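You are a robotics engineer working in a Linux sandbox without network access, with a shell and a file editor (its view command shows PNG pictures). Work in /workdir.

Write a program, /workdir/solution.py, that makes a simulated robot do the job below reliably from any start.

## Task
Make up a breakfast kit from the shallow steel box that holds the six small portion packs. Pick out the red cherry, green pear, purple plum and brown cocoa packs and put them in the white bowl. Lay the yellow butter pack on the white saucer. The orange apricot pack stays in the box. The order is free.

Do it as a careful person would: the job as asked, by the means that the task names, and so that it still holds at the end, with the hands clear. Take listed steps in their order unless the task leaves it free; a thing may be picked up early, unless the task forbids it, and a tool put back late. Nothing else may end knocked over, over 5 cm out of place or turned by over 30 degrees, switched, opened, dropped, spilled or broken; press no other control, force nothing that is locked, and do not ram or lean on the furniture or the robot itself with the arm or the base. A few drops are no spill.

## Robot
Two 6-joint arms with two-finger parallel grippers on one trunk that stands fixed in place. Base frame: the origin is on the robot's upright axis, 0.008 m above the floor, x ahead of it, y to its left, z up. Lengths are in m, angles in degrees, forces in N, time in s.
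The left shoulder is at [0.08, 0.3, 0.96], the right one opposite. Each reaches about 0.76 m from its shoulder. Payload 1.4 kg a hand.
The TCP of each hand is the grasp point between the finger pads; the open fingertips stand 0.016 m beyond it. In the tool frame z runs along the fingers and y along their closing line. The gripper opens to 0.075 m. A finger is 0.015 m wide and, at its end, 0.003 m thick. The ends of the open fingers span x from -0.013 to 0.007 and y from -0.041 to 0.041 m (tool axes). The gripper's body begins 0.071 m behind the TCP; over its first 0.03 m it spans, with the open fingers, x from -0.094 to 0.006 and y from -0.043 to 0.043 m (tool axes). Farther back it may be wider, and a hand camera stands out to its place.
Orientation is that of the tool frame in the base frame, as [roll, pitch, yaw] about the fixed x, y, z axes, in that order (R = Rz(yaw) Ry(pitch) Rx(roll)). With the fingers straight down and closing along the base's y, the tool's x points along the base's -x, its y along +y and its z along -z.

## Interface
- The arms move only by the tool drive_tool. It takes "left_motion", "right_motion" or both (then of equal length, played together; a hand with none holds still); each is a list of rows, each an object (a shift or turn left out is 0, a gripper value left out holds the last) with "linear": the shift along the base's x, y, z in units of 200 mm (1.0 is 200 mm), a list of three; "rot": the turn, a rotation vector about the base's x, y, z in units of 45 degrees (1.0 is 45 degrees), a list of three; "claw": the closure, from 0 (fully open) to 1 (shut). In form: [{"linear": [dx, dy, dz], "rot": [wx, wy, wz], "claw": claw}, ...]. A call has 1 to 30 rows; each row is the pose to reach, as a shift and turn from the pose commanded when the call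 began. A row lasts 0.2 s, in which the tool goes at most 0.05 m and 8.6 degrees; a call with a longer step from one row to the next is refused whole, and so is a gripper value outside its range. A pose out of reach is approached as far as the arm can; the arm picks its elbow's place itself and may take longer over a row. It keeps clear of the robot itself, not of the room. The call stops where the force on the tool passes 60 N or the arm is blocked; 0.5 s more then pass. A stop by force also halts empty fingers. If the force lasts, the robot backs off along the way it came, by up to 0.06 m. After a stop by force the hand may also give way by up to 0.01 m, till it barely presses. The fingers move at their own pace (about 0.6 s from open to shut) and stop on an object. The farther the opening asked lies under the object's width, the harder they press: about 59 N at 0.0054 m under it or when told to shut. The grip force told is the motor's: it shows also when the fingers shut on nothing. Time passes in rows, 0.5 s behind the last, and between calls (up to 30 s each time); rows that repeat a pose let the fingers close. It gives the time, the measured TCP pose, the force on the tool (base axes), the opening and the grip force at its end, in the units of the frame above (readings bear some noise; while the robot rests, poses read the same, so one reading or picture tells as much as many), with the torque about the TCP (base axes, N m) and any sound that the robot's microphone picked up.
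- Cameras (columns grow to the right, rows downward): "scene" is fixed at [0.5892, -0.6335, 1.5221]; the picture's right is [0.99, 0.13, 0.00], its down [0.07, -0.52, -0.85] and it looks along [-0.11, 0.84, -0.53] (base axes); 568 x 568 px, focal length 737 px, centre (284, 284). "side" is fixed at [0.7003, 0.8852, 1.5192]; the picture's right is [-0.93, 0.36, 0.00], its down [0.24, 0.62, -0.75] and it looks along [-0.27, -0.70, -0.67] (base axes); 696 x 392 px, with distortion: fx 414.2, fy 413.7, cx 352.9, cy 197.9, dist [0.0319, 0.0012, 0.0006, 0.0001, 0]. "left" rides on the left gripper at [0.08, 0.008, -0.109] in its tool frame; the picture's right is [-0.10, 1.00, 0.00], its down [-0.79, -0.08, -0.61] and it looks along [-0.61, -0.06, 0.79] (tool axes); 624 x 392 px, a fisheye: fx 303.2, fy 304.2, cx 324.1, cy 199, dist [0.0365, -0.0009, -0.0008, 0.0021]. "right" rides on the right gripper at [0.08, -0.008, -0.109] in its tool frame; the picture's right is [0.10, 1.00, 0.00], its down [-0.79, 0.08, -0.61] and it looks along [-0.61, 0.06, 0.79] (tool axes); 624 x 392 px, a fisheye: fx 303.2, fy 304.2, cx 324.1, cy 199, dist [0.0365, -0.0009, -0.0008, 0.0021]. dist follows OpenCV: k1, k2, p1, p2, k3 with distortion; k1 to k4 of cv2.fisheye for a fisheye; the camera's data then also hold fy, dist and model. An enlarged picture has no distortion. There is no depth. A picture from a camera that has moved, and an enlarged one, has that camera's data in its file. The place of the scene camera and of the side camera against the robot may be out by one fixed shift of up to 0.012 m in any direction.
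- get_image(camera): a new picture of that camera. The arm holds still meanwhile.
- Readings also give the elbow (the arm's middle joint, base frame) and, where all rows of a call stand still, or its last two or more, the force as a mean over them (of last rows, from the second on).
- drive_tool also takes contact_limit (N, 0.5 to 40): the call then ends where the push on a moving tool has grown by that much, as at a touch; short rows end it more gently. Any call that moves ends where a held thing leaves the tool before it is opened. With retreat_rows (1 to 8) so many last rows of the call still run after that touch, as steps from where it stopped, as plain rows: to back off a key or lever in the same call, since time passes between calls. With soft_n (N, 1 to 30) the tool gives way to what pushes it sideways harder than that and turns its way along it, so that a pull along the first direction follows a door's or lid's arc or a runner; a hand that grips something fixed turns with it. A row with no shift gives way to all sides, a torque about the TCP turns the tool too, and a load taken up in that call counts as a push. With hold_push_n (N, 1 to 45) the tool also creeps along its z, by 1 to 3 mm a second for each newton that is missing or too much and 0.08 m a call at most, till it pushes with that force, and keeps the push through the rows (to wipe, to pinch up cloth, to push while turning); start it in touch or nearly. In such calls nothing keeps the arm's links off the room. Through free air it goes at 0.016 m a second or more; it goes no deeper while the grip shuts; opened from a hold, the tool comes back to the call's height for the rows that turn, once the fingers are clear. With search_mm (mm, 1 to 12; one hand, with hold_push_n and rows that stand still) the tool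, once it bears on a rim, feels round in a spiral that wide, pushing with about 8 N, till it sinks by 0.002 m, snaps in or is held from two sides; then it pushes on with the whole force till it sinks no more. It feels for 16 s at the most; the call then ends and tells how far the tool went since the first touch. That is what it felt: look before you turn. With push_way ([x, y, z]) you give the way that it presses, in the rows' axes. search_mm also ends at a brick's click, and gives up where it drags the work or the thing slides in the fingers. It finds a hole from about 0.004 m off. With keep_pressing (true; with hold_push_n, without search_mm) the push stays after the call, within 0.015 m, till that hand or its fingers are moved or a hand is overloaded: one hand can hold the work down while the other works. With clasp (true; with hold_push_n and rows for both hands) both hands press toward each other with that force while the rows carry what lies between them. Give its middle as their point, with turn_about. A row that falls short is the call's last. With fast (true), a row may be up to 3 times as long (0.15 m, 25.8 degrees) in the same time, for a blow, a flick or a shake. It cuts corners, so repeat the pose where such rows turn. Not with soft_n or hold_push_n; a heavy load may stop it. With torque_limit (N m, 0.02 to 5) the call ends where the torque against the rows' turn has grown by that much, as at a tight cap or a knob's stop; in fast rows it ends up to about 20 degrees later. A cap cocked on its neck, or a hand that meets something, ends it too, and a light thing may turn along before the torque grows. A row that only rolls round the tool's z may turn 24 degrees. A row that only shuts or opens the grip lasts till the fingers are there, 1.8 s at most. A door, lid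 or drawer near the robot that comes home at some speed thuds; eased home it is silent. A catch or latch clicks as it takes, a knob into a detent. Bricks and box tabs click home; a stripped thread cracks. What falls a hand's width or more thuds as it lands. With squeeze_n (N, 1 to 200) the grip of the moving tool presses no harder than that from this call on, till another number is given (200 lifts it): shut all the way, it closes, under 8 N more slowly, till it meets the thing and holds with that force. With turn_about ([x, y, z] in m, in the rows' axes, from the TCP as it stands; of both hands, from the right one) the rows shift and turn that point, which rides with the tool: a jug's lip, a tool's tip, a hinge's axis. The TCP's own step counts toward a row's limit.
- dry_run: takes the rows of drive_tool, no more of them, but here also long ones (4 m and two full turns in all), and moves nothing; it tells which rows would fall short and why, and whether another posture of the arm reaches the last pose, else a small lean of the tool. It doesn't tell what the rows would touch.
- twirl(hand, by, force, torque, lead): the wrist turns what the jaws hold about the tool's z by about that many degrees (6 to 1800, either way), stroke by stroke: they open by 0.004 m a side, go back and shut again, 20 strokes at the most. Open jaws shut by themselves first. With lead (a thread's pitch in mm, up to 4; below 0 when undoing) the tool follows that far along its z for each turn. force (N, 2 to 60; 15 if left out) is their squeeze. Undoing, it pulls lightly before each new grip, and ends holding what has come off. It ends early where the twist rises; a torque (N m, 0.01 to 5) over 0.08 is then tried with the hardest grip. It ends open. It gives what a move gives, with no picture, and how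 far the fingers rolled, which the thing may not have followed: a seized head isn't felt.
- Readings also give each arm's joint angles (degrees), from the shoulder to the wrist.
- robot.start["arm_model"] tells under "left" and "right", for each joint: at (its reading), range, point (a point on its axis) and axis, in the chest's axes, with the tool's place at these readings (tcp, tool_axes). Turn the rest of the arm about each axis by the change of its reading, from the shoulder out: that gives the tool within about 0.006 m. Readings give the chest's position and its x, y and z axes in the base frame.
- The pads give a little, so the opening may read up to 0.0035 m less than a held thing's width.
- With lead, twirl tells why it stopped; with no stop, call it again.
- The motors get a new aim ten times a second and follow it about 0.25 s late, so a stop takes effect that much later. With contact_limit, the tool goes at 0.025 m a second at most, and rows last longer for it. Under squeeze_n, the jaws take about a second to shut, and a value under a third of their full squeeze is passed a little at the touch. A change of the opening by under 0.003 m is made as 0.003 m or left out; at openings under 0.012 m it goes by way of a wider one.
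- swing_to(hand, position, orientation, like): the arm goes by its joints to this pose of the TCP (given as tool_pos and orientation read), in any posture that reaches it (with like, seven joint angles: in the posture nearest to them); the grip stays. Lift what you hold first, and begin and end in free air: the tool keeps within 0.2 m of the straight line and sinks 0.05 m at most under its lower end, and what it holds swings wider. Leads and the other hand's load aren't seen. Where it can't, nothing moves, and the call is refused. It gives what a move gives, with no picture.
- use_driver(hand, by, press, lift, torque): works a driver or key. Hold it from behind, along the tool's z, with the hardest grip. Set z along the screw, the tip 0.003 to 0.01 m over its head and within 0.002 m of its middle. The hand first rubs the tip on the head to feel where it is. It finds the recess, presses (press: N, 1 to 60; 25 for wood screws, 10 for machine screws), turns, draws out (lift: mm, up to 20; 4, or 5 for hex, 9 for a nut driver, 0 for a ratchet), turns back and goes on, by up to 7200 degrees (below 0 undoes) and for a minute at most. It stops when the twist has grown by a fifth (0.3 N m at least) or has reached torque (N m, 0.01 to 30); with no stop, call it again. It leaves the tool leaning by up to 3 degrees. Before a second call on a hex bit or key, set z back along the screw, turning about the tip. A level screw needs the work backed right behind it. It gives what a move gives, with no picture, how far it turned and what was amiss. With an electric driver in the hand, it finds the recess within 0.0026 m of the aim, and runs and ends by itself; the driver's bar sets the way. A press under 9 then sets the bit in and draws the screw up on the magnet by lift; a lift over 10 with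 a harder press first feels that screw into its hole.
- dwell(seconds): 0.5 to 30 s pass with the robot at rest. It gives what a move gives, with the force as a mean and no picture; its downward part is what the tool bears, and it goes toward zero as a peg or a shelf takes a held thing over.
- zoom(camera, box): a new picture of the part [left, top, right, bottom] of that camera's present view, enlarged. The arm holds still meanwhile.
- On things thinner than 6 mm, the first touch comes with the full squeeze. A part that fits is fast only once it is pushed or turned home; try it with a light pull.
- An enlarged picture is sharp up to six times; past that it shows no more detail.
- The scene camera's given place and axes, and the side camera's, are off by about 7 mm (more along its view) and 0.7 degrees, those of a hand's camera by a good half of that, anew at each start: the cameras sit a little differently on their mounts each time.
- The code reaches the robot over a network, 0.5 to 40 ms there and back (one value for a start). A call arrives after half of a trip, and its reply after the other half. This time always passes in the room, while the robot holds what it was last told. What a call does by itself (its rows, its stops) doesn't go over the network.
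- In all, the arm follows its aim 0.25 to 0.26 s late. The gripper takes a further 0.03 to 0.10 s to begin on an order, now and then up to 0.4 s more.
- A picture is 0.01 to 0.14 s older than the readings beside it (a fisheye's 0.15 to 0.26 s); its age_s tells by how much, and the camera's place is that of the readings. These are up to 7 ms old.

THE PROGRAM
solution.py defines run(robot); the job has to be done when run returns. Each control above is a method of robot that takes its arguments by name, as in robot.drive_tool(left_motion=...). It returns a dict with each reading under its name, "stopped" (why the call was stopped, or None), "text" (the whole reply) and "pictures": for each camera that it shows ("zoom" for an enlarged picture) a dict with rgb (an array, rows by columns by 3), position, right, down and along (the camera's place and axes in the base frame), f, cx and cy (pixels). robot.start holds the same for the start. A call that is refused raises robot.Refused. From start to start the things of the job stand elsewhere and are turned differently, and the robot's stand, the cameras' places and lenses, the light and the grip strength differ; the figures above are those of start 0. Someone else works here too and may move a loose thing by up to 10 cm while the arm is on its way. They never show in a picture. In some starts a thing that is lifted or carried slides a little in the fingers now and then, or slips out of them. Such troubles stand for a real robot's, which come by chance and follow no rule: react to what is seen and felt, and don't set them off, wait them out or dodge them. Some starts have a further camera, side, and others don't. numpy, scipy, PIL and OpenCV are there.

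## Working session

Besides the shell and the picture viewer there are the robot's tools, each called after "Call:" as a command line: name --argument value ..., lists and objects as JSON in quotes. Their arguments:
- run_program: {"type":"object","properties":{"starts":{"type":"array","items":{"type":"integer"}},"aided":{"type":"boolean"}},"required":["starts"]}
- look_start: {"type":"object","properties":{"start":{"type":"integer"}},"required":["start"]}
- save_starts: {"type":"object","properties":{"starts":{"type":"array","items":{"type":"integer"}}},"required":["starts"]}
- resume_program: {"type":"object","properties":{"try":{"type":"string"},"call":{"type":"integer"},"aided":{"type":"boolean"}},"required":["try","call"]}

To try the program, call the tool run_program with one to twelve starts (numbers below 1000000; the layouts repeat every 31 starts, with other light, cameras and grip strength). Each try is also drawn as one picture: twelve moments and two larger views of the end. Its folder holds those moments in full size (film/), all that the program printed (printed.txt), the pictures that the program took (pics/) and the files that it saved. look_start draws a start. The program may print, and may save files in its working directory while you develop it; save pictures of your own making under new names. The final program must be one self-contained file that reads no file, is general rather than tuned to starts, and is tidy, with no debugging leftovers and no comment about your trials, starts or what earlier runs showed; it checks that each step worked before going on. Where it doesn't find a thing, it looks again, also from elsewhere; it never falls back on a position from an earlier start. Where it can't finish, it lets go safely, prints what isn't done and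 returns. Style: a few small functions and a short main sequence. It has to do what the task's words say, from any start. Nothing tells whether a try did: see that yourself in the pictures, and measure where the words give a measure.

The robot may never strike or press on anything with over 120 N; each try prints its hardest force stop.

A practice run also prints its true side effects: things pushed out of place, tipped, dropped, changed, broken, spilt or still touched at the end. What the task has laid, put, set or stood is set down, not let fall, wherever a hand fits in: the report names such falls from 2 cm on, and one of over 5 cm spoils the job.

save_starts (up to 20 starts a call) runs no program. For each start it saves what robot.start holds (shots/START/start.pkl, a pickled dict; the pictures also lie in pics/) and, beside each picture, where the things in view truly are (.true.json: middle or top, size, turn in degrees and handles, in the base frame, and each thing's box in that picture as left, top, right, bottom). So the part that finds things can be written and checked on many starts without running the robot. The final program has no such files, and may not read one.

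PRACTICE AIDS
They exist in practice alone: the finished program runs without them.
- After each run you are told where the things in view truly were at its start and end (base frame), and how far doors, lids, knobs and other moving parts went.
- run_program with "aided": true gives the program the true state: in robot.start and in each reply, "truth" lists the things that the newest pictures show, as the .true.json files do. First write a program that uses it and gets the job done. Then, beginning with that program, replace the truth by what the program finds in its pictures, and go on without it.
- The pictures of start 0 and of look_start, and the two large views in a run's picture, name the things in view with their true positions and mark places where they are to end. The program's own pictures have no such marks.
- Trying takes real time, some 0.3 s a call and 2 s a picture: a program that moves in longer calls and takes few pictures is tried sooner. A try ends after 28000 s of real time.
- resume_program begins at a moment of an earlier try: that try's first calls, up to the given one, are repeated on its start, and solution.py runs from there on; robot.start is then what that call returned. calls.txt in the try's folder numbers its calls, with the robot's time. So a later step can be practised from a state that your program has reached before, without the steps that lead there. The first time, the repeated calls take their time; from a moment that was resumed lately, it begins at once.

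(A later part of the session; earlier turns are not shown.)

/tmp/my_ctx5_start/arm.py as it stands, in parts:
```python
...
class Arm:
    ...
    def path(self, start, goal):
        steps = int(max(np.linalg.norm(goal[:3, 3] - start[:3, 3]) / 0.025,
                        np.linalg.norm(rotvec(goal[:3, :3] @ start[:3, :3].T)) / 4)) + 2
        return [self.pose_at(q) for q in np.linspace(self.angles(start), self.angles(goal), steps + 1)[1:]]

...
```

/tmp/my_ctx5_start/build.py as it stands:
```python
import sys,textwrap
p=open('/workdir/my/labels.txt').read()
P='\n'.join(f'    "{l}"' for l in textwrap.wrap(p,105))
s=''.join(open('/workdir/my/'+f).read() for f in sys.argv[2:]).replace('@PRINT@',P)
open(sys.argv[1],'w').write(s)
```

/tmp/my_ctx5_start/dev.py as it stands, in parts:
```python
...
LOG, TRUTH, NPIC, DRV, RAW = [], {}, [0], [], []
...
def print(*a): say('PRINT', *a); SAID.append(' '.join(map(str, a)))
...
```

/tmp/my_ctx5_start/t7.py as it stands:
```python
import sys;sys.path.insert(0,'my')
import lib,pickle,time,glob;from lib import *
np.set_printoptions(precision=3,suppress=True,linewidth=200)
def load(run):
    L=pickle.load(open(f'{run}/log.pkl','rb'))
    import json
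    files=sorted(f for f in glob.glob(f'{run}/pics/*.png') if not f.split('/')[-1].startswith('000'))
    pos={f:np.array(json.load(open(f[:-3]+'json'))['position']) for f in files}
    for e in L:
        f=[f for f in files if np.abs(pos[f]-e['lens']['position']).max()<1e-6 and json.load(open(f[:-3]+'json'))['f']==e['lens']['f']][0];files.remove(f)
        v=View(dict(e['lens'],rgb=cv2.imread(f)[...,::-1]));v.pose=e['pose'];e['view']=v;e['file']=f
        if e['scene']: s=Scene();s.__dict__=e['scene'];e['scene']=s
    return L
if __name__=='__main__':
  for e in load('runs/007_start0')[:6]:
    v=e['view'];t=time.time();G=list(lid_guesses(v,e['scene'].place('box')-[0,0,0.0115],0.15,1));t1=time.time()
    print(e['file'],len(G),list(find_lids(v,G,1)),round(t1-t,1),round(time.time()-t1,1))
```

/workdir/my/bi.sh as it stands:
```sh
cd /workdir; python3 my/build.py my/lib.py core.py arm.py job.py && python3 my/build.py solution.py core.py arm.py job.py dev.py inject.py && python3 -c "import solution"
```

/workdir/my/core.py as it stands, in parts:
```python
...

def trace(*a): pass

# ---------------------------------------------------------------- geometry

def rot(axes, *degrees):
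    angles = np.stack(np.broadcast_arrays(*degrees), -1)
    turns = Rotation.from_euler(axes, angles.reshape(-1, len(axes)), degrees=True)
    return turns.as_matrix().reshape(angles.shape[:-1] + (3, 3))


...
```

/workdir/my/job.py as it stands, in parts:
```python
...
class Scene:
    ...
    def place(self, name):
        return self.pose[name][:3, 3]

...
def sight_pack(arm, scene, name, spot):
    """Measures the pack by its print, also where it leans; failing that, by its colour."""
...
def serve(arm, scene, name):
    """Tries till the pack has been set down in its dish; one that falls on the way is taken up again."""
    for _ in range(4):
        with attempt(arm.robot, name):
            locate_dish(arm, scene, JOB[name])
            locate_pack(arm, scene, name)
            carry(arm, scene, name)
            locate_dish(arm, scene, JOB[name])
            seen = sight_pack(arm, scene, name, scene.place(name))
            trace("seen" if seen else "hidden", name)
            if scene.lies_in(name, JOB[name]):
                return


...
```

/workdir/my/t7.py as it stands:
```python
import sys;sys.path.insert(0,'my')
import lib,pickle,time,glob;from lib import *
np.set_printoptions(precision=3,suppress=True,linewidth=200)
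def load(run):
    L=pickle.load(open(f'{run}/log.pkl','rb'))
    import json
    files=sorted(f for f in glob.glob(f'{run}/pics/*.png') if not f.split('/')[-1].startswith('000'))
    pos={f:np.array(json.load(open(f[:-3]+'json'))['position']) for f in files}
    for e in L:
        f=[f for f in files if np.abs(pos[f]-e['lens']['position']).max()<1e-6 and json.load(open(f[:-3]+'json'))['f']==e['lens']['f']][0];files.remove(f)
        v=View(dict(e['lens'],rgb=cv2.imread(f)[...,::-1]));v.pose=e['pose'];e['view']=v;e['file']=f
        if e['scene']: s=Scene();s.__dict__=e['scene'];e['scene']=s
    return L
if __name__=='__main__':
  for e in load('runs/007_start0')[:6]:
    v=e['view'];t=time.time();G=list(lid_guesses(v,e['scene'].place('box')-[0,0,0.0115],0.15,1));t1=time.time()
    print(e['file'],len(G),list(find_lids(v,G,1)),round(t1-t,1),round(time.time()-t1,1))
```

View /workdir/my/a.png

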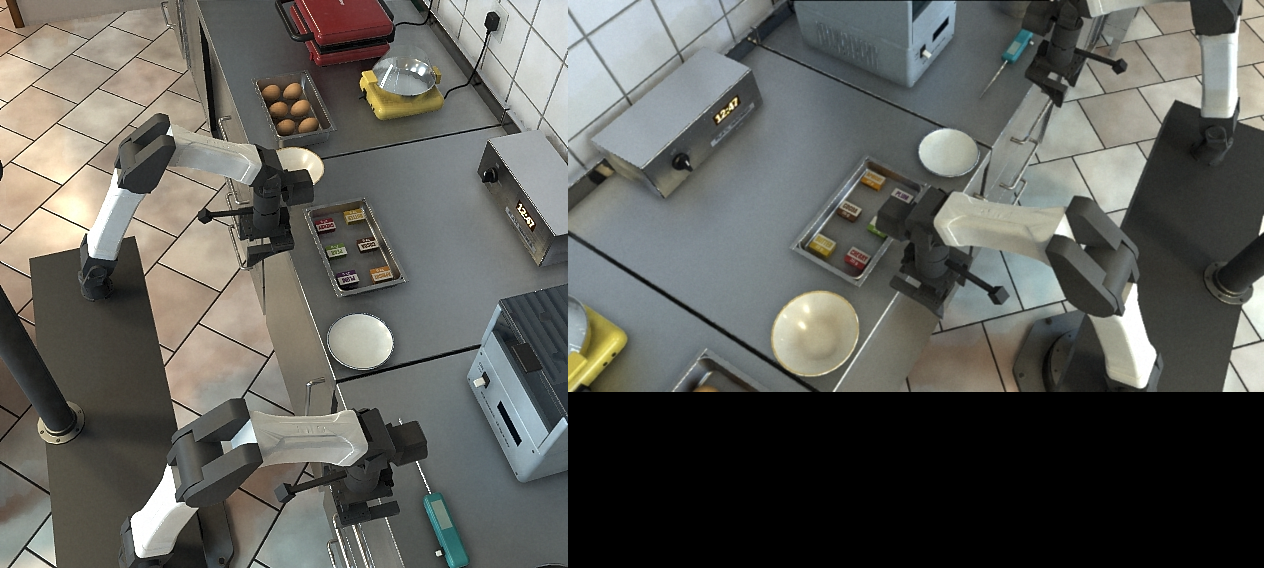

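```bash
cd /workdir && cat > my/final.sh <<'E'
cd /workdir
python3 my/build.py /tmp/full.py core.py arm.py job.py
python3 - <<'P'
import re
s=open('/tmp/full.py').read()
s=s.replace('def trace(*a): pass\n\n','')
s=''.join(l for l in s.splitlines(True) if not l.lstrip().startswith('trace('))
assert 'trace' not in s
open('/workdir/solution.py','w').write(s)
print(len(s.splitlines()),'lines; longest',max(map(len,s.splitlines())))
P
python3 -c "import solution"
E
cat > my/noside.py <<'E'

# ---- practice only: as if there were no side camera
_fixed = fixed_cameras
def fixed_cameras(robot): return _fixed(robot)[:1]
E
python3 - <<'E'
p='/workdir/my/job.py'; s=open(p).read()
s=s.replace('''            seen = sight_pack(arm, scene, name, scene.place(name))
            trace("seen" if seen else "hidden", name)
''','''            sight_pack(arm, scene, name, scene.place(name))
''')
open(p,'w').write(s)
E
python3 my/build.py my/lib.py core.py arm.py job.py && python3 my/build.py solution.py core.py arm.py job.py dev.py noside.py && python3 -c "import solution"; cat my/ev.py
```

```text
import re,sys
L=open(f'/workdir/runs/{sys.argv[1]}/trace.txt').read().split('\n'); a,b=(int(x) for x in sys.argv[2:4]) if len(sys.argv)>2 else (0,9999)
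n=0; true={}; out=[]; dirty={}; held=False
def flush():
    if dirty: out.append('   T '+' | '.join(f'{k} {v}' for k,v in dirty.items())); dirty.clear()
for l in L:
    l=re.sub(' +',' ',l.strip()); m=re.match(r'#(\d+)',l)
    if m: n=int(m[1])
    if not a<=n<=b: continue
    if l.startswith('TRUE'):
        m=re.match(r'TRUE (.*?) \[(.*?)\] (\S+) (\S+) was',l); dirty[m[1].replace(' portion','').replace('cereal ','').replace('fruit pan','box')]=' '.join(str(round(float(x)*1000)) for x in m[2].split(','))+f' y{m[3]} t{m[4]}'
    elif ' packs ' in l: last=l
    elif l.startswith('body'): body=l; bn=n
    elif l.startswith('grasp'):
        flush(); nm=l.split()[1]; e=re.search(nm[:3]+r' (\[.*?\])',last); eb=re.search(r'box (\[.*?\])',last)
        out.append(f'{n} G {nm} e{e[1] if e else "?"} box{eb[1]} '+('BODY ' if 'bn' in dir() and bn==n else '')+' '.join(l.split()[2:-1]).replace('=',''))
    elif l.startswith('PRINT'): flush(); out.append(f'{n} '+l[6:48])
    elif l.startswith(('seen','hidden')): flush(); out.append(f'{n} '+l)
    elif m and ' to ' in l and abs(float(re.search(r'Fz (\S+)',l)[1]))>12: out.append(f'{n} FORCE '+re.search(r'Fz (\S+)',l)[1])
flush(); print('\n'.join(out))
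```

Call:
run_program --starts '[48,17]' --aided true

```text
start 48: the program ran to its end; ended at 258 s after 161 calls; force stops 0; side effects: none; picture: runs/016_start48/film.png
truly, at the start (base frame, m): cherry portion middle [0.592, 0.314, 0.88], turned 179.0 degrees; cereal bowl middle [0.566, 0.479, 0.898], turned -62.0 degrees; pear portion middle [0.591, 0.234, 0.88], turned 179.0 degrees; plum portion middle [0.589, 0.154, 0.88], turned 179.0 degrees; cocoa portion middle [0.666, 0.233, 0.88], turned 179.0 degrees; butter portion middle [0.668, 0.323, 0.88], turned 179.0 degrees; saucer middle [0.56, -0.004, 0.878], turned 1.0 degrees; probe thermometer switch middle [0.539, -0.43, 0.877], turned to -0.0 degrees (shut 0.0, open 44.0); probe thermometer middle [0.567, -0.323, 0.879], turned -91.0 degrees; fruit pan middle [0.631, 0.233, 0.883], turned -91.0 degrees; apricot portion middle [0.664, 0.143, 0.88], turned 179.0 degrees; salad counter top drawer middle [0.676, -0.328, 0.686], slid to 0.0 (shut 0.0, open 0.46); ice maker switch middle [0.717, -0.188, 0.949], turned to -0.0 degrees (shut 0.0, open 44.0); blending pot middle [0.642, -0.597, 0.924], turned 179.0 degrees; plate warmer door middle [0.502, 0.239, 0.506], turned to 0.0 degrees (shut 0.0, open 100.0); egg middle [0.6, 0.662, 0.891], turned -177.0 degrees
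truly, at the end (base frame, m): cherry portion middle [0.564, 0.495, 0.89], turned -160.0 degrees; cereal bowl middle [0.566, 0.479, 0.898], turned -62.0 degrees; pear portion middle [0.573, 0.463, 0.89], turned -158.0 degrees; plum portion middle [0.559, 0.498, 0.904], turned -160.0 degrees; cocoa portion middle [0.549, 0.46, 0.911], turned -155.0 degrees; butter portion middle [0.548, 0.001, 0.885], turned 147.0 degrees; saucer middle [0.56, -0.004, 0.878], turned 1.0 degrees; probe thermometer switch middle [0.539, -0.43, 0.877], turned to -0.0 degrees (shut 0.0, open 44.0); probe thermometer middle [0.567, -0.323, 0.879], turned -91.0 degrees; fruit pan middle [0.631, 0.233, 0.883], turned -91.0 degrees; apricot portion middle [0.665, 0.143, 0.88], turned 179.0 degrees; salad counter top drawer middle [0.676, -0.328, 0.686], slid to 0.0 (shut 0.0, open 0.46); ice maker switch middle [0.717, -0.188, 0.949], turned to -0.0 degrees (shut 0.0, open 44.0); blending pot middle [0.642, -0.597, 0.924], turned 179.0 degrees; egg middle [0.6, 0.662, 0.891], turned -177.0 degrees; egg middle [0.661, 0.65, 0.892], turned 178.0 degrees
truly, parts that move: probe thermometer switch turns from 0 (shut) to 44 (open) degrees: -0 at the start, -0 to -0 on the way, -0 at the end; salad counter top drawer slides from 0 (shut) to 460 (open) mm: 0 at the start, 0 to 0 on the way, 0 at the end; ice maker switch turns from 0 (shut) to 44 (open) degrees: -0 at the start, -0 to -0 on the way, -0 at the end; plate warmer door turns from 0 (shut) to 100 (open) degrees: 0 at the start, 0 to 0 on the way, 0 at the end; plate warmer dial turns from 0 (shut) to 180 (open) degrees: 0 at the start, 0 to 0 on the way, 0 at the end
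cocoa: stopped in row 4 (left hand): the held thing left the; cocoa: the fingers didn't get hold of it 4 ['done']

start 17: the program ran to its end; ended at 181 s after 119 calls; force stops 0; side effects: none; picture: runs/016_start17/film.png
truly, at the start (base frame, m): cherry portion middle [0.592, 0.314, 0.88], turned 179.0 degrees; cereal bowl middle [0.566, 0.479, 0.898], turned -62.0 degrees; pear portion middle [0.591, 0.234, 0.88], turned 179.0 degrees; plum portion middle [0.589, 0.154, 0.88], turned 179.0 degrees; cocoa portion middle [0.666, 0.233, 0.88], turned 179.0 degrees; butter portion middle [0.668, 0.323, 0.88], turned 179.0 degrees; saucer middle [0.56, -0.004, 0.878], turned 1.0 degrees; probe thermometer middle [0.567, -0.323, 0.879], turned -91.0 degrees; fruit pan middle [0.631, 0.233, 0.883], turned -91.0 degrees; apricot portion middle [0.664, 0.143, 0.88], turned 179.0 degrees; salad counter top drawer middle [0.676, -0.328, 0.686], slid to 0.0 (shut 0.0, open 0.46); ice maker switch middle [0.717, -0.188, 0.949], turned to -0.0 degrees (shut 0.0, open 44.0); blending pot middle [0.642, -0.597, 0.924], turned 179.0 degrees; plate warmer door middle [0.502, 0.239, 0.506], turned to 0.0 degrees (shut 0.0, open 100.0); egg middle [0.6, 0.662, 0.891], turned -177.0 degrees; egg middle [0.661, 0.65, 0.892], turned 178.0 degrees
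truly, at the end (base frame, m): cherry portion middle [0.558, 0.498, 0.89], turned -158.0 degrees; cereal bowl middle [0.564, 0.481, 0.898], turned -61.0 degrees; pear portion middle [0.574, 0.467, 0.89], turned -153.0 degrees; plum portion middle [0.548, 0.496, 0.904], turned -160.0 degrees; cocoa portion middle [0.556, 0.464, 0.904], turned -159.0 degrees; butter portion middle [0.548, -0.002, 0.885], turned 148.0 degrees; saucer middle [0.56, -0.004, 0.878], turned 1.0 degrees; probe thermometer middle [0.567, -0.323, 0.879], turned -91.0 degrees; fruit pan middle [0.631, 0.233, 0.883], turned -91.0 degrees; apricot portion middle [0.664, 0.143, 0.88], turned 179.0 degrees; salad counter top drawer middle [0.676, -0.328, 0.686], slid to 0.0 (shut 0.0, open 0.46); ice maker switch middle [0.717, -0.188, 0.949], turned to -0.0 degrees (shut 0.0, open 44.0); blending pot middle [0.642, -0.597, 0.924], turned 179.0 degrees; egg middle [0.6, 0.662, 0.891], turned -177.0 degrees; egg middle [0.661, 0.65, 0.892], turned 178.0 degrees
truly, parts that move: salad counter top drawer slides from 0 (shut) to 460 (open) mm: 0 at the start, 0 to 0 on the way, 0 at the end; ice maker switch turns from 0 (shut) to 44 (open) degrees: -0 at the start, -0 to -0 on the way, -0 at the end; plate warmer door turns from 0 (shut) to 100 (open) degrees: 0 at the start, 0 to 0 on the way, 0 at the end; plate warmer dial turns from 0 (shut) to 180 (open) degrees: 0 at the start, 0 to 0 on the way, 0 at the end
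 1 ['done']
```

```bash
cd /workdir && sed -n 7,26p runs/016_start48/trace.txt | cut -c1-200; python3 my/ev.py 016_start48; sh my/final.sh
```

```text
   box 0.728 [0.645 0.25  0.904] ['butter', 'cherry', 'apricot', 'cocoa', 'pear', 'plum']
   rim [0.569 0.004 0.904] [63.432 -0.039 -0.034] 1 -0.615 [195.493 195.622 177.98 ]
   rim [0.592 0.525 0.904] [70.6   -0.073 -0.173] 0.567 0.456 [229.235 219.985 195.004]
survey scale 0.966 saucer=0.0641 bowl=0.0689 box [14 17  6] but [15 17  5] che [16 18  5] apr [14 16  5] coc [15 17  5] pea [15 18  5] plu [15 17  5] sau [12 14  5] bow [17 18  4]
   view 47.5 0.28
#5 to [0.398 0.297 0.975] tilt 0.5 err [-1.3 -0.2  1.1] Fz -2.1 gap 0.0749   
#6 to [0.563 0.257 1.021] tilt 30.2 err [ 1.3 -2.2 -3.2] Fz -0.7 gap 0.0749   
   mount 0.997 [-5.203  1.01   4.915]
      lid pear 0.964 pear (0.500789225101471, 'cherry') [0.601 0.226 0.895] [-3.438 -2.37  -0.335]
      lid cocoa 0.987 cocoa (0.5292367935180664, 'plum') [0.675 0.226 0.899] [-3.53  -2.771 -0.37 ]
      lid cherry 0.975 cherry (0.6042563915252686, 'apricot') [0.602 0.306 0.89 ] [-3.535 -2.887 -0.28 ]
      lid plum 0.964 plum (0.44579899311065674, 'cocoa') [0.599 0.147 0.9  ] [-3.842 -2.335 -0.637]
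      lid butter 0.965 butter (0.5001128911972046, 'cherry') [0.678 0.316 0.892] [-3.501 -3.085 -0.391]
      lid apricot 0.945 apricot (0.6584562063217163, 'cherry') [0.674 0.136 0.905] [-3.799 -2.57  -0.44 ]
   follow ['pear', 'cocoa', 'cherry', 'plum', 'butter', 'apricot'] 0.778 [-10.918 -16.991  -0.494]
  #7 packs skew [3.5 2.7 0. ] pea [4 0 5] coc [3 0 5] che [4 0 4] plu [5 0 5] but [4 0 4] apr [5 0 5] box [4 0 5]
   view 50 0.2
#8 to [0.554 0.486 1.001] tilt 28.2 err [-0.5  2.   1. ] Fz -1.9 gap 0.0749   
   rim [0.572 0.49  0.93 ] [70.467  0.384  1.261] 0.85 0.351 [148.439 153.125 145.133]
  #9 dish bow [ 6 11  3] [-11.079  -7.485   0.   ] 1.02 0.351 46.2
11 G cherry e[4 2 4] box[4 2 5] 0.682 hit0 side2 sw0 lean0 tilt20 back0 bias0 room7
   T cherry 563 495 890 y-160 t0
33 G pear e[3 0 4] box[3 1 6] 0.769 hit0.134 side2 sw0 lean0 tilt20 back0 bias0 room7
   T pear 573 463 890 y-158 t0
55 G plum e[ 2 -1 2] box[ 0 -2 2] 0.766 hit0 side2 sw0 lean0 tilt22.5 back0 bias0 room7
   T plum 559 498 906 y-160 t4
79 G cocoa e[ 4 -6 5] box[ 4 -7 6] 1.19 hit0 side2 sw0 lean0 tilt35 back0 bias0 room7
   T cocoa 666 226 880 y179 t0
89 cocoa: stopped in row 4 (left hand): the h
94 G cocoa e[ 4 -3 8] box[ 4 -4 8] 1.25 hit0 side2 sw0 lean0 tilt37.5 back0 bias0 room7
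   T cocoa 676 202 880 y-178 t0
102 cocoa: the fingers didn't get hold of it
107 G cocoa e[ 7 -2 6] box[ 4 -2 8] 1.62 hit0.962 side2 sw0 lean0 tilt40 back0 bias0 room7
114 cocoa: the fingers didn't get hold of it
119 G cocoa e[ 7 -4 6] box[ 4 -4 9] 1.7 hit1.21 side2 sw0 lean0 tilt40 back0 bias0 room7
   T cocoa 549 460 911 y-155 t32
140 G butter e[6 1 6] box[5 1 8] 1.67 hit0.681 side2 sw0 lean0 tilt35 back0 bias0 room5
   T butter 548 1 887 y147 t5
161 done
961 lines; longest 130
```

Call:
run_program --starts '[18,20,21]'

```text
start 18: the program ran to its end; ended at 205 s after 133 calls; force stops 0; side effects: none; picture: runs/017_start18/film.png
truly, at the start (base frame, m): cherry portion middle [0.572, 0.274, 0.868], turned -178.0 degrees; cereal bowl middle [0.66, 0.432, 0.886], turned -75.0 degrees; pear portion middle [0.574, 0.194, 0.868], turned -178.0 degrees; plum portion middle [0.577, 0.114, 0.868], turned -178.0 degrees; cocoa portion middle [0.649, 0.197, 0.868], turned -178.0 degrees; butter portion middle [0.647, 0.287, 0.868], turned -178.0 degrees; saucer middle [0.595, -0.048, 0.867], turned 164.0 degrees; probe thermometer middle [0.58, -0.363, 0.868], turned -88.0 degrees; probe thermometer switch middle [0.557, -0.472, 0.866], turned to -0.0 degrees (shut 0.0, open 44.0); fruit pan middle [0.614, 0.196, 0.872], turned -88.0 degrees; apricot portion middle [0.652, 0.107, 0.868], turned -178.0 degrees; salad counter top drawer middle [0.638, -0.364, 0.674], slid to 0.0504 (shut 0.0, open 0.46); ice maker switch middle [0.723, -0.221, 0.937], turned to -0.0 degrees (shut 0.0, open 44.0); side plate middle [0.627, -0.265, 0.625], turned -79.0 degrees; egg middle [0.562, 0.622, 0.88], turned -174.0 degrees; side plate middle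 [0.631, -0.463, 0.625], turned -84.0 degrees
truly, at the end (base frame, m): cherry portion middle [0.655, 0.453, 0.878], turned -166.0 degrees; cereal bowl middle [0.658, 0.436, 0.886], turned -76.0 degrees; pear portion middle [0.661, 0.419, 0.878], turned -167.0 degrees; plum portion middle [0.645, 0.456, 0.893], turned -170.0 degrees; cocoa portion middle [0.652, 0.419, 0.893], turned -177.0 degrees; butter portion middle [0.592, -0.049, 0.874], turned 142.0 degrees; saucer middle [0.595, -0.048, 0.867], turned 164.0 degrees; probe thermometer middle [0.58, -0.363, 0.868], turned -88.0 degrees; fruit pan middle [0.615, 0.196, 0.872], turned -88.0 degrees; salad counter top drawer middle [0.638, -0.364, 0.674], slid to 0.0504 (shut 0.0, open 0.46); ice maker switch middle [0.723, -0.221, 0.937], turned to -0.0 degrees (shut 0.0, open 44.0); apricot portion middle [0.653, 0.107, 0.868], turned -178.0 degrees; side plate middle [0.627, -0.265, 0.625], turned -79.0 degrees; egg middle [0.562, 0.622, 0.88], turned -174.0 degrees; side plate middle [0.631, -0.463, 0.625], turned -84.0 degrees; egg middle [0.623, 0.613, 0.881], turned -179.0 degrees
truly, parts that move: probe thermometer switch turns from 0 (shut) to 44 (open) degrees: -0 at the start, -0 to -0 on the way, -0 at the end; salad counter top drawer slides from 0 (shut) to 460 (open) mm: 50.4 at the start, 50.4 to 50.4 on the way, 50.4 at the end; ice maker switch turns from 0 (shut) to 44 (open) degrees: -0 at the start, -0 to -0 on the way, -0 at the end; egg boiler switch turns from 0 (shut) to 44 (open) degrees: -0 at the start, -0 to -0 on the way, -0 at the end; plate warmer door turns from 0 (shut) to 100 (open) degrees: 0 at the start, 0 to 0 on the way, 0 at the end; plate warmer dial turns from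 0 (shut) to 180 (open) degrees: 0 at the start, 0 to 0 on the way, 0 at the end; ice maker lid turns from 0 (shut) to 100 (open) degrees: -0 at the start, -0 to -0 on the way, -0 at the end
pear: the fingers didn't get hold of it
done

start 20: the program ran to its end; ended at 268 s after 169 calls; force stops 0; side effects: none; picture: runs/017_start20/film.png
truly, at the start (base frame, m): cherry portion middle [0.593, 0.227, 0.881], turned 175.0 degrees; cereal bowl middle [0.679, 0.384, 0.899], turned 171.0 degrees; pear portion middle [0.586, 0.148, 0.881], turned 175.0 degrees; plum portion middle [0.578, 0.068, 0.881], turned 175.0 degrees; cocoa portion middle [0.66, 0.141, 0.881], turned 175.0 degrees; butter portion middle [0.668, 0.23, 0.881], turned 175.0 degrees; saucer middle [0.611, -0.093, 0.879], turned 67.0 degrees; probe thermometer middle [0.523, -0.406, 0.881], turned -95.0 degrees; probe thermometer switch middle [0.487, -0.511, 0.878], turned to -0.0 degrees (shut 0.0, open 44.0); fruit pan middle [0.625, 0.144, 0.885], turned -95.0 degrees; salad counter top drawer middle [0.558, -0.412, 0.687], slid to 0.0729 (shut 0.0, open 0.46); ice maker switch middle [0.682, -0.283, 0.95], turned to -0.0 degrees (shut 0.0, open 44.0); side plate middle [0.56, -0.313, 0.638], turned -86.0 degrees; side plate middle [0.539, -0.51, 0.638], turned -91.0 degrees; apricot portion middle [0.652, 0.051, 0.881], turned 175.0 degrees; egg middle [0.625, 0.574, 0.893], turned 179.0 degrees
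truly, at the end (base frame, m): cherry portion middle [0.684, 0.397, 0.891], turned -173.0 degrees; cereal bowl middle [0.681, 0.384, 0.899], turned 171.0 degrees; pear portion middle [0.686, 0.362, 0.898], turned -170.0 degrees; plum portion middle [0.685, 0.403, 0.905], turned -160.0 degrees; cocoa portion middle [0.682, 0.354, 0.91], turned -174.0 degrees; butter portion middle [0.592, -0.091, 0.886], turned 142.0 degrees; saucer middle [0.611, -0.093, 0.879], turned 67.0 degrees; probe thermometer middle [0.523, -0.406, 0.881], turned -95.0 degrees; probe thermometer switch middle [0.487, -0.511, 0.878], turned to -0.0 degrees (shut 0.0, open 44.0); salad counter top drawer middle [0.558, -0.412, 0.687], slid to 0.0729 (shut 0.0, open 0.46); fruit pan middle [0.626, 0.144, 0.885], turned -95.0 degrees; ice maker switch middle [0.682, -0.283, 0.95], turned to -0.0 degrees (shut 0.0, open 44.0); side plate middle [0.56, -0.313, 0.638], turned -86.0 degrees; side plate middle [0.539, -0.51, 0.638], turned -91.0 degrees; apricot portion middle [0.652, 0.051, 0.881], turned 175.0 degrees; egg middle [0.685, 0.558, 0.894], turned 174.0 degrees
truly, parts that move: probe thermometer switch turns from 0 (shut) to 44 (open) degrees: -0 at the start, -0 to -0 on the way, -0 at the end; salad counter top drawer slides from 0 (shut) to 460 (open) mm: 72.9 at the start, 72.9 to 72.9 on the way, 72.9 at the end; ice maker switch turns from 0 (shut) to 44 (open) degrees: -0 at the start, -0 to -0 on the way, -0 at the end; plate warmer door turns from 0 (shut) to 100 (open) degrees: 0 at the start, 0 to 0 on the way, 0 at the end; plate warmer dial turns from 0 (shut) to 180 (open) degrees: 0 at the start, 0 to 0 on the way, 0 at the end
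pear: the fingers didn't get hold of it
pear: stopped in row 4 (left hand): the held thing left the tool; the commanded pose is now the measured one
cocoa: the fingers didn't get hold of it
butter: the fingers didn't get hold of it
done

start 21: the program ran to its end; ended at 179 s after 118 calls; force stops 0; side effects: none; picture: runs/017_start21/film.png
truly, at the start (base frame, m): cherry portion middle [0.577, 0.282, 0.869], turned 179.0 degrees; cereal bowl middle [0.579, 0.442, 0.887], turned -72.0 degrees; pear portion middle [0.575, 0.202, 0.869], turned 179.0 degrees; plum portion middle [0.573, 0.122, 0.869], turned 179.0 degrees; cocoa portion middle [0.65, 0.2, 0.869], turned 179.0 degrees; butter portion middle [0.652, 0.29, 0.869], turned 179.0 degrees; saucer middle [0.55, -0.032, 0.867], turned -169.0 degrees; probe thermometer middle [0.548, -0.355, 0.869], turned -91.0 degrees; probe thermometer switch middle [0.519, -0.462, 0.866], turned to -0.0 degrees (shut 0.0, open 44.0); fruit pan middle [0.615, 0.201, 0.873], turned -91.0 degrees; apricot portion middle [0.647, 0.11, 0.869], turned 179.0 degrees; ice maker switch middle [0.699, -0.221, 0.938], turned to -0.0 degrees (shut 0.0, open 44.0); salad counter top drawer middle [0.657, -0.36, 0.675], slid to 0.0 (shut 0.0, open 0.46); egg middle [0.586, 0.63, 0.881], turned -177.0 degrees; blending pot middle [0.621, -0.629, 0.913], turned 179.0 degrees; egg middle [0.647, 0.618, 0.882], turned 178.0 degrees
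truly, at the end (base frame, m): cherry portion middle [0.575, 0.459, 0.879], turned -163.0 degrees; cereal bowl middle [0.579, 0.443, 0.887], turned -72.0 degrees; pear portion middle [0.583, 0.425, 0.879], turned -163.0 degrees; plum portion middle [0.573, 0.46, 0.894], turned -163.0 degrees; cocoa portion middle [0.589, 0.423, 0.894], turned -143.0 degrees; butter portion middle [0.543, -0.031, 0.874], turned 147.0 degrees; saucer middle [0.55, -0.032, 0.867], turned -169.0 degrees; probe thermometer middle [0.548, -0.355, 0.869], turned -91.0 degrees; probe thermometer switch middle [0.519, -0.462, 0.866], turned to -0.0 degrees (shut 0.0, open 44.0); fruit pan middle [0.615, 0.201, 0.873], turned -91.0 degrees; ice maker switch middle [0.699, -0.221, 0.938], turned to -0.0 degrees (shut 0.0, open 44.0); apricot portion middle [0.647, 0.11, 0.869], turned 179.0 degrees; salad counter top drawer middle [0.657, -0.36, 0.675], slid to 0.0 (shut 0.0, open 0.46); egg middle [0.586, 0.63, 0.881], turned -177.0 degrees; blending pot middle [0.621, -0.629, 0.913], turned 179.0 degrees; egg middle [0.647, 0.618, 0.882], turned 178.0 degrees
truly, parts that move: probe thermometer switch turns from 0 (shut) to 44 (open) degrees: -0 at the start, -0 to -0 on the way, -0 at the end; ice maker switch turns from 0 (shut) to 44 (open) degrees: -0 at the start, -0 to -0 on the way, -0 at the end; salad counter top drawer slides from 0 (shut) to 460 (open) mm: 0 at the start, 0 to 0 on the way, 0 at the end; plate warmer door turns from 0 (shut) to 100 (open) degrees: 0 at the start, 0 to 0 on the way, 0 at the end; plate warmer dial turns from 0 (shut) to 180 (open) degrees: 0 at the start, 0 to 0 on the way, 0 at the end
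done
```

```bash
cd /workdir && cat my/tr.sh; sh my/tr.sh 016_start48 76 128 170 | grep -v ' lid '; cut -c1-160 runs/017_start20/calls.txt | sed -n 28,62p
```

```text
#!/bin/bash
grep -v '  lid \|  rim \|  view ' /workdir/runs/$1/trace.txt | sed 's/ portion//; s/  */ /g' | cut -c1-${4:-170} | sed -n "${2:-1},${3:-1000}p"
#54 to [0.562 0.164 0.976] tilt 22.2 err [0. 0.1 4.9] Fz 3.4 gap 0.0749 
 follow ['apricot', 'plum', 'cocoa'] -0.255 [-3.679 -1.859 -2.02 ]
 #55 packs skew [4.1 1.6 0. ] apr [2 0 1] plu [ 2 -1 2] coc [ 0 -1 2] box [ 0 -2 2]
 grasp plum 0.766 hit=0 side=2 sw=0 lean=0 tilt=22.5 back=0 bias=0 room=7 span=0.494
#56 to [0.567 0.157 0.972] tilt 22.5 err [-0.2 -1.5 1.4] Fz 2.4 gap 0.0479 
#57 to [0.584 0.153 0.934] tilt 22.5 err [-0.3 1.8 -0.8] Fz 0.8 gap 0.0448 
 follow ['plum', 'apricot'] -0.213 [ 4.192 -6.129 4.267]
 #58 packs skew [4.2 2.5 0. ] plu [ 5 -7 6] apr [ 7 -7 5] box [ 4 -8 6]
#59 to [0.588 0.147 0.918] tilt 22.5 err [ 0.2 -0.7 -0.6] Fz 1.3 gap 0.0448 
#60 to [0.588 0.147 0.896] tilt 22.5 err [ 1. 1.6 -0.6] Fz 1.2 gap 0.0448 
 TRUE plum [0.588, 0.15, 0.88] 178 0 was [0.589, 0.154, 0.88]
#61 to [0.588 0.147 0.896] tilt 22.5 err [-0.5 1.1 -0.8] Fz -0.5 gap 0.0323 
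 TRUE plum [0.588, 0.149, 0.905] 179 1 was [0.588, 0.15, 0.88]
#62 to [0.588 0.147 0.918] tilt 22.5 err [-0.1 -1.2 2.2] Fz -1.5 gap 0.0323 
 release plum 2.64 az=-15 tilt=27.5 lean=0 near=0 fall=0.536 slant=4.97 height=39.9 span=0.493
 TRUE plum [0.571, 0.155, 0.949] 179 4 was [0.588, 0.149, 0.905]
#63 to [0.572 0.15 0.97 ] tilt 22.7 err [-0.9 -2.6 0.1] Fz -1.5 gap 0.0323 
 TRUE plum [0.562, 0.499, 0.937] -175 7 was [0.571, 0.155, 0.949]
#64 to [0.561 0.505 0.971] tilt 27.5 err [ -0.9 1.5 -12.2] Fz 1.3 gap 0.0323 
 #65 dish bow [ 4 12 4] [-2.728 -0.038 0. ] 1.01 0.383 54.9
 release plum 2.58 az=0 tilt=25 lean=0 near=0 fall=1.82 slant=2.47 height=39.8 span=0.495
 TRUE plum [0.557, 0.497, 0.948] -175 7 was [0.562, 0.499, 0.937]
#66 to [0.555 0.504 0.971] tilt 26.4 err [-0.3 0.5 -0.5] Fz -1.9 gap 0.0323 
 TRUE plum [0.555, 0.497, 0.953] -160 5 was [0.557, 0.497, 0.948]
#67 to [0.553 0.502 0.97 ] tilt 25 err [2.2 0.3 2.7] Fz 1.4 gap 0.0323 
 TRUE plum [0.558, 0.499, 0.922] -160 5 was [0.555, 0.497, 0.953]
#68 to [0.558 0.504 0.943] tilt 25 err [-1. 2. 0.3] Fz 2.2 gap 0.0323 
 TRUE plum [0.559, 0.498, 0.906] -160 4 was [0.558, 0.499, 0.922]
#69 to [0.558 0.504 0.923] tilt 25 err [ 1.1 -1.1 3.3] Fz 2.2 gap 0.0323 
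#70 to [0.558 0.504 0.923] tilt 25.1 err [ 0.8 -0.7 2.8] Fz 2 gap 0.0414 
#71 to [0.559 0.503 0.956] tilt 25.4 err [-0.1 -0.9 1.3] Fz 0.3 gap 0.0414 
#72 to [0.554 0.5 0.976] tilt 25.7 err [1.3 0.7 1.4] Fz -2.2 gap 0.0414 
#73 to [0.544 0.481 1.003] tilt 25.7 err [-2.9 -0.6 5.3] Fz -6.4 gap 0.0414 
 #74 dish bow [11 13 4] [6.806 1.604 0. ] 1.08 0.156 47.2
 #75 packs skew [4.2 2.5 0. ] plu [ 7 10 14] pea [10 11 10] box [ 4 -8 6]
#76 to [0.538 0.478 1.02 ] tilt 27.2 err [ 0.5 0.8 -1.6] Fz -3.4 gap 0.0414 
 #77 dish bow [ 7 11 4] [-3.948 -1.748 0. ] 1.05 0.194 45.6
#78 to [0.619 0.232 0.98 ] tilt 30.3 err [ 3. -0.1 -0.2] Fz 3 gap 0.0749 
 follow ['cocoa', 'apricot', 'butter'] -0.73 [-0.328 1.542 -0.609]
 #79 packs skew [ 3.6 2.6 -0. ] coc [ 4 -6 5] apr [ 5 -6 5] but [ 5 -5 4] box [ 4 -7 6]
 grasp cocoa 1.19 hit=0 side=2 sw=0 lean=0 tilt=35 back=0 bias=0 room=7 span=0.495
#80 to [0.644 0.229 0.975] tilt 35 err [ 3.2 1.5 -2.4] Fz 3.9 gap 0.0452 
#81 to [0.646 0.229 0.972] tilt 35 err [-1.3 0.9 2.2] Fz -0.2 gap 0.0452 
 follow ['cocoa', 'butter', 'apricot'] -0.299 [-0.037 -1.26 4.161]
 #82 packs skew [ 3.6 3. -0. ] coc [ 4 -7 9] but [ 6 -7 8] apr [ 5 -7 9] box [ 4 -8 10]
#83 to [0.66 0.226 0.921] tilt 35 err [-2. 0.5 -5.1] Fz 2.5 gap 0.0452 
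#84 to [0.66 0.226 0.899] tilt 35 err [-1.9 -0.6 -1.1] Fz 0 gap 0.0452 
 TRUE cocoa [0.666, 0.226, 0.88] 179 0 was [0.666, 0.232, 0.88]
#85 to [0.66 0.226 0.898] tilt 34.9 err [-0.8 -0. -0.7] Fz 1.4 gap 0.0323 
#86 to [0.66 0.228 0.915] tilt 34.3 err [-2. -1.9 -2.6] Fz 1.8 gap 0 stopped in row 4 (left hand): the held thing left the tool; the commanded pose is now the measured on
#87 to [0.658 0.226 0.912] tilt 34.1 err [-0.1 -0.4 -0.4] Fz 0.3 gap 0 
#88 to [0.658 0.226 0.912] tilt 34.1 err [ 2. -0.7 7.5] Fz 0.8 gap 0.0099 
#89 to [0.656 0.225 0.95 ] tilt 34.7 err [-0.3 -3.1 6.6] Fz -2.3 gap 0.0099 
28 40.7 s get_image
29 40.8 s zoom
30 42.6 s drive_tool
31 42.7 s get_image
32 45.9 s drive_tool
33 45.9 s zoom
34 48.7 s drive_tool
35 50.0 s drive_tool
36 50.0 s zoom
37 52.3 s drive_tool
38 53.7 s drive_tool
39 55.8 s drive_tool
40 57.2 s drive_tool
41 58.9 s drive_tool
42 62.1 s drive_tool
43 62.1 s get_image
44 65.3 s drive_tool
45 65.3 s zoom
46 68.1 s drive_tool
47 69.7 s drive_tool
48 69.7 s zoom
49 72.0 s drive_tool
50 73.3 s drive_tool
51 76.5 s drive_tool
52 77.8 s drive_tool
53 79.8 s drive_tool
54 82.0 s drive_tool
55 84.3 s drive_tool
56 85.9 s drive_tool
57 88.8 s drive_tool
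58 88.9 s get_image
59 91.9 s drive_tool
60 91.9 s zoom
61 94.6 s drive_tool
62 96.0 s drive_tool
```

```bash
cd /workdir && sh my/tr.sh 016_start48 129 195 150 | grep -v ' lid \|follow\|dish'; cat my/t22.py; ls runs/017_start20/pics | head -50 | grep png | tr '\n' ' '
```

```text
PRINT cocoa: stopped in row 4 (left hand): the held thing left the tool; the commanded pose is now the measured one
#90 to [0.644 0.224 0.979] tilt 35.2 err [ 0. -0.2 -2.2] Fz 0.6 gap 0.0099 
#91 to [0.541 0.478 1.015] tilt 26.5 err [-2. 1.1 4.3] Fz -4.9 gap 0.0099 
#93 to [0.61 0.232 0.999] tilt 30.9 err [ 1. -1.7 1.9] Fz 3.8 gap 0.0749 
 #94 packs skew [ 3.7 3. -0. ] coc [ 4 -3 8] apr [ 5 -3 8] but [ 5 -3 6] box [ 4 -4 8]
 grasp cocoa 1.25 hit=0 side=2 sw=0 lean=0 tilt=37.5 back=0 bias=0 room=7 span=0.486
#95 to [0.655 0.223 0.977] tilt 37.5 err [ 3.6 1.1 -8.3] Fz 2.1 gap 0.0448 
#96 to [0.655 0.223 0.977] tilt 37.5 err [-1.8 -2.7 10. ] Fz 1.6 gap 0.0448 
 #97 packs skew [ 3.8 4. -0. ] but [ 8 -9 15] coc [ 6 -9 15] box [ 5 -9 17]
#98 to [0.663 0.217 0.926] tilt 37.5 err [-1.4 1.4 -0.9] Fz 0.8 gap 0.0448 
 TRUE cocoa [0.676, 0.226, 0.88] -179 0 was [0.668, 0.226, 0.88]
#99 to [0.663 0.217 0.904] tilt 37.5 err [7. 0.3 6.4] Fz 3.7 gap 0.0448 
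 TRUE cocoa [0.675, 0.221, 0.88] -179 0 was [0.676, 0.226, 0.88]
#100 to [0.666 0.217 0.905] tilt 38.1 err [1.6 0.1 5.6] Fz 0.5 gap 0 
 TRUE cocoa [0.676, 0.202, 0.88] -178 0 was [0.675, 0.221, 0.88]
#101 to [0.666 0.217 0.906] tilt 38.4 err [2.1 0.5 4.7] Fz 3.2 gap 0.0464 
#102 to [0.663 0.217 0.926] tilt 37.5 err [-2.4 -0.3 -1.2] Fz -0.9 gap 0.0464 
PRINT cocoa: the fingers didn't get hold of it
#103 to [0.653 0.218 0.986] tilt 37 err [-2.3 -4.7 0.4] Fz -2.6 gap 0.0464 
#104 to [0.54 0.48 1.013] tilt 25.7 err [-1.6 1.7 -0.8] Fz 1.4 gap 0.0464 
#106 to [0.616 0.225 0.997] tilt 30.9 err [-0.9 -0.1 -6.2] Fz -3.5 gap 0.0749 
 #107 packs skew [ 3.8 2.8 -0. ] apr [ 6 -2 8] coc [ 7 -2 6] box [ 4 -2 8]
 grasp cocoa 1.62 hit=0.962 side=2 sw=0 lean=0 tilt=40 back=0 bias=0 room=7 span=0.49
#108 to [0.662 0.201 0.977] tilt 40 err [1.7 1.6 2. ] Fz 2.5 gap 0.0448 
#109 to [0.663 0.201 0.975] tilt 40 err [-1.6 -0.6 1.4] Fz -1.7 gap 0.0448 
 #110 packs skew [ 4. 3. -0.] apr [ 6 -10 10] coc [ 6 -9 10] box [ 6 -9 11]
#111 to [0.67 0.192 0.921] tilt 40 err [ 0.4 1.6 -2.5] Fz 0.9 gap 0.0448 
#112 to [0.67 0.192 0.899] tilt 40 err [ 2.2 1.1 12.3] Fz 1.5 gap 0.0448 
#113 to [0.67 0.193 0.901] tilt 40.5 err [ 1.6 0.9 10.6] Fz 1.6 gap 0.0448 
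#114 to [0.67 0.192 0.921] tilt 40 err [-1. 1. -3.1] Fz -0.3 gap 0.0448 
PRINT cocoa: the fingers didn't get hold of it
#115 to [0.659 0.195 0.979] tilt 39.5 err [-2.7 -3.9 -2.6] Fz -2.5 gap 0.0448 
#116 to [0.531 0.478 1.008] tilt 25.7 err [-1. 2.1 -3.3] Fz 2.4 gap 0.0448 
#118 to [0.609 0.205 1.007] tilt 31.9 err [ 1.7 -2. 1.6] Fz -2.8 gap 0.0749 
 #119 packs skew [4.1 2.5 0. ] apr [ 4 -4 8] coc [ 7 -4 6] box [ 4 -4 9]
 grasp cocoa 1.7 hit=1.21 side=2 sw=0 lean=0 tilt=40 back=0 bias=0 room=7 span=0.491
#120 to [0.661 0.2 0.977] tilt 40 err [ 1. -0.3 1.5] Fz -0.3 gap 0.0471 
#121 to [0.662 0.2 0.975] tilt 40 err [ -1.4 2.7 -11.5] Fz 0.4 gap 0.0471 
 #122 packs skew [ 4.1 2.9 -0. ] apr [ 5 -6 10] coc [ 7 -5 10] box [ 6 -5 11]
#123 to [0.671 0.197 0.92 ] tilt 40 err [-0.4 -1. -4. ] Fz 1.6 gap 0.0471 
#124 to [0.671 0.197 0.898] tilt 40 err [ 0.4 2.3 -0.2] Fz 0.7 gap 0.0471 
 TRUE cocoa [0.676, 0.197, 0.88] 179 0 was [0.676, 0.202, 0.88]
#125 to [0.671 0.197 0.898] tilt 40 err [ 0.4 1.3 -0.3] Fz 0 gap 0.0323 
 TRUE cocoa [0.675, 0.196, 0.903] 180 1 was [0.676, 0.197, 0.88]
#126 to [0.671 0.197 0.92 ] tilt 40 err [-0.6 -1.4 0.5] Fz -0.9 gap 0.0323 
 release cocoa 3.61 az=-15 tilt=47.5 lean=0 near=0 fall=0.264 slant=7.71 height=55.7 span=0.395
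 TRUE cocoa [0.665, 0.198, 0.952] 180 1 was [0.675, 0.196, 0.903]
#127 to [0.665 0.196 0.973] tilt 39.9 err [-1.1 -5. -1.1] Fz -2.1 gap 0.0323 
 TRUE cocoa [0.56, 0.467, 0.953] -174 6 was [0.665, 0.198, 0.952]
#128 to [0.554 0.472 0.975] tilt 47.5 err [-1.5 1.2 -1.1] Fz 0.5 gap 0.0323 
 release cocoa 3.61 az=-15 tilt=47.5 lean=0 near=0 fall=0.267 slant=7.71 height=55.7 span=0.395
 TRUE cocoa [0.561, 0.469, 0.941] -174 6 was [0.56, 0.467, 0.953]
#130 to [0.554 0.474 0.961] tilt 47.5 err [-0.3 1.1 -1.1] Fz 2.9 gap 0.0323 
 TRUE cocoa [0.561, 0.468, 0.921] -173 6 was [0.561, 0.469, 0.941]
#131 to [0.554 0.474 0.941] tilt 47.5 err [-0.2 -0.7 -0.4] Fz 1.6 gap 0.0323 
 TRUE cocoa [0.549, 0.46, 0.911] -155 32 was [0.561, 0.468, 0.921]
#132 to [0.554 0.474 0.941] tilt 47.4 err [0.1 0. 0.1] Fz 2.8 gap 0.0414 
import sys;sys.path.insert(0,'my')
from t7 import *;from mont import mont
L={e['n']:e for e in load('runs/'+sys.argv[1])}
mont([cv2.resize(L[int(n)]['view'].lens['rgb'].copy(),(480,int(480*L[int(n)]['view'].rgb.shape[0]/L[int(n)]['view'].rgb.shape[1])),interpolation=cv2.INTER_AREA) for n in sys.argv[2:]],'my/a.png',4)
000_left.png 000_right.png 000_scene.png 000_side.png 001_scene.png 002_zoom.png 003_zoom.png 004_zoom.png 008_zoom.png 010_left.png 013_zoom.png 016_zoom.png 025_left.png 034_left.png 035_zoom.png 038_left.png 040_zoom.png 044_zoom.png 053_left.png 055_zoom.png 059_zoom.png 072_left.png 075_zoom.png 078_zoom.png 087_left.png 
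```

```bash
cd /workdir && cat > my/t40.py <<'E'
import re,glob,pickle,sys,numpy as np
sys.path.insert(0,'my'); from lib import rot
np.set_printoptions(precision=1,suppress=True,linewidth=200)
rows=[]
for run in sorted(sum([glob.glob(f'runs/{a}_*') for a in sys.argv[1:]],[])):
    try: RAW=pickle.load(open(run+'/raw.pkl','rb'))
    except: continue
    hand=[k for k in RAW[5][1] if 'motion' in k][0].split('_')[0]
    ns=[r[0] for r in RAW]; Q=np.array([r[2][hand+'_joint angles'] for r in RAW])
    def at(n): return np.searchsorted(ns,n,'right')-1
    L=[re.sub(' +',' ',l.strip()) for l in open(run+'/trace.txt')]; looks=[]; name=None; true={}
    LOG=pickle.load(open(run+'/log.pkl','rb'))
    for t in LOG[0]['truth'].values():
        if 'centre' in t: true[t['name'].split()[0]]=np.array(t['centre'])
    prev=1
    for l in L:
        if ' packs ' in l: looks.append((int(re.match(r'#(\d+)',l)[1]),{m[0]:np.array(m[1].split(),float) for m in re.findall(r'(\w\w\w) \[(.*?)\]',l)}))
        elif l.startswith('grasp'): name=l.split()[1]
        elif l.startswith('TRUE'):
            m=re.match(r'TRUE (\w+).*? \[(.*?)\]',l); true[m[1]]=np.array(m[2].split(','),float)
        elif ' to ' in l and l[0]=='#' and name:
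            n=int(re.match(r'#(\d+)',l)[1]); g=float(re.search(r'gap (\S+)',l)[1])
            if 0.029<g<0.036 and prev>0.038 and name[:3] in looks[-1][1] and name[:3] in looks[-2][1]:
                r=RAW[at(n)][2]; y=rot('xyz',*r[hand+'_orientation'])[:,1]; y=y*np.sign(y[1])*[1,1,0]
                e=(np.array(r[hand+'_tool_pos'])-true[name])@y*1000
                (n1,a),(n2,b)=looks[-2:]
                rows.append(dict(run=run[5:],name=name,e1=a[name[:3]]@y,e2=b[name[:3]]@y,e3=e,Q=Q[:at(n)+1],i1=at(n1),i2=at(n2),sk=b['kew']-a['kew']))
            prev=g
pickle.dump(rows,open('/tmp/rows.pkl','wb'))
import itertools
for run,g in itertools.groupby(rows,lambda r:r['run']):
    print(run[3:].replace('_start',''),' | '.join('%s %3.0f %3.0f %3.0f'%(r['name'][:2],r['e1'],r['e2'],r['e3']) for r in g))
d=np.array([[r['e3']-r['e2'],r['e3']-r['e1'],r['e3']-(r['e1']+r['e2'])/2] for r in rows]); print(len(d),d.mean(0),d.std(0),np.percentile(abs(d),[50,90,100],axis=0))
E
python3 my/t40.py 012 013 014 016
```

```text
2 ch  -1   0   0 | pe  -1   1   0 | pl  -1  -2  -1 | co   0  -2  -2 | bu  -1   0   1
23 ch  -2  -4  -3 | pe  -1  -2  -0 | pl  -2  -2  -2 | co  -1  -3  -1 | bu   1  -1  -0
24 ch   1   4   4 | pe   1  -0  -0 | pl  -1  -1   1 | co  -0   1   0 | bu   4   4   3
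27 ch  -1   1   1 | pe  -3  -3  -3 | pl  -4  -5  -2 | co   2   3   0 | bu   6   5   3
9 ch  -1   2   4 | pe   0   0   1 | pl   0   1   2 | co   0   0   1 | bu   1   1   2
3 ch  -2  -3  -4 | pe  -1   0  -1 | pl  -1  -1  -2 | co  -2  -3  -2 | bu   0  -1  -2
4 ch  -1   1   1 | pe  -2  -0  -0 | pl  -1  -0  -0 | co  -2  -2  -3 | bu   1   1  -1
5 ch   2   2   1 | pe   1  -0   2 | pl   2   2   3 | co   1  -0  -1 | bu   4  -0  -1
9 ch  -1  -1   2 | pe   0   3   2 | pl   1   0   1 | co   0   0   1 | bu   2  -1  -1
37 ch   1   4   1 | pe  -3  -3  -3 | pl  -6 -10 -10 | co  -8  -9  -8 | bu  -2  -3  -2
39 ch  -2   3  -1 | pe  -4  -3  -4 | pl  -6  -5  -5 | co  -2   2  -3 | bu   9   4  -0
41 ch   1  -0  -0 | ch   1   1   2 | pe  -0  -0  -0 | pl  -1  -3  -3 | co  -0  -1  -2 | bu   3   2   2 | bu   1   1   1
42 ch  -1  -2   0 | pe  -2  -1  -1 | pl  -1  -3  -3 | co  -1  -1  -2 | bu   2  -1  -1
44 ch  -2  -2  -1 | pe  -2  -0   0 | pl  -3  -1  -1 | co  -2  -2  -5 | bu  -0  -1  -1
45 ch  -1  -1  -2 | pe  -1  -1   0 | pl  -2  -3  -2 | co  -2  -3  -2 | bu   2   1   3
46 pl  -4  -2  -1 | co  -3   0  -2 | bu   0   1   2
47 ch  -0   3   1 | pe  -1  -0   0 | pl  -3  -3  -5 | co  -3  -2  -1 | bu   2   2   1
17 ch   2   2   4 | pe  -0  -0   1 | pl  -2 -12  -3 | co  -4  -2   0 | bu   3  -2   4
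48 ch   2   1   2 | pe  -0  -0  -0 | pl  -1  -7  -2 | co  -6  -7  -0 | co  -4  -5   2 | bu   1  -3   2
96 [0.4 0.2 0.3] [2.  2.  1.8] [[0.8 1.2 0.9]
 [2.8 3.1 2.6]
 [8.4 8.8 6.3]]
```

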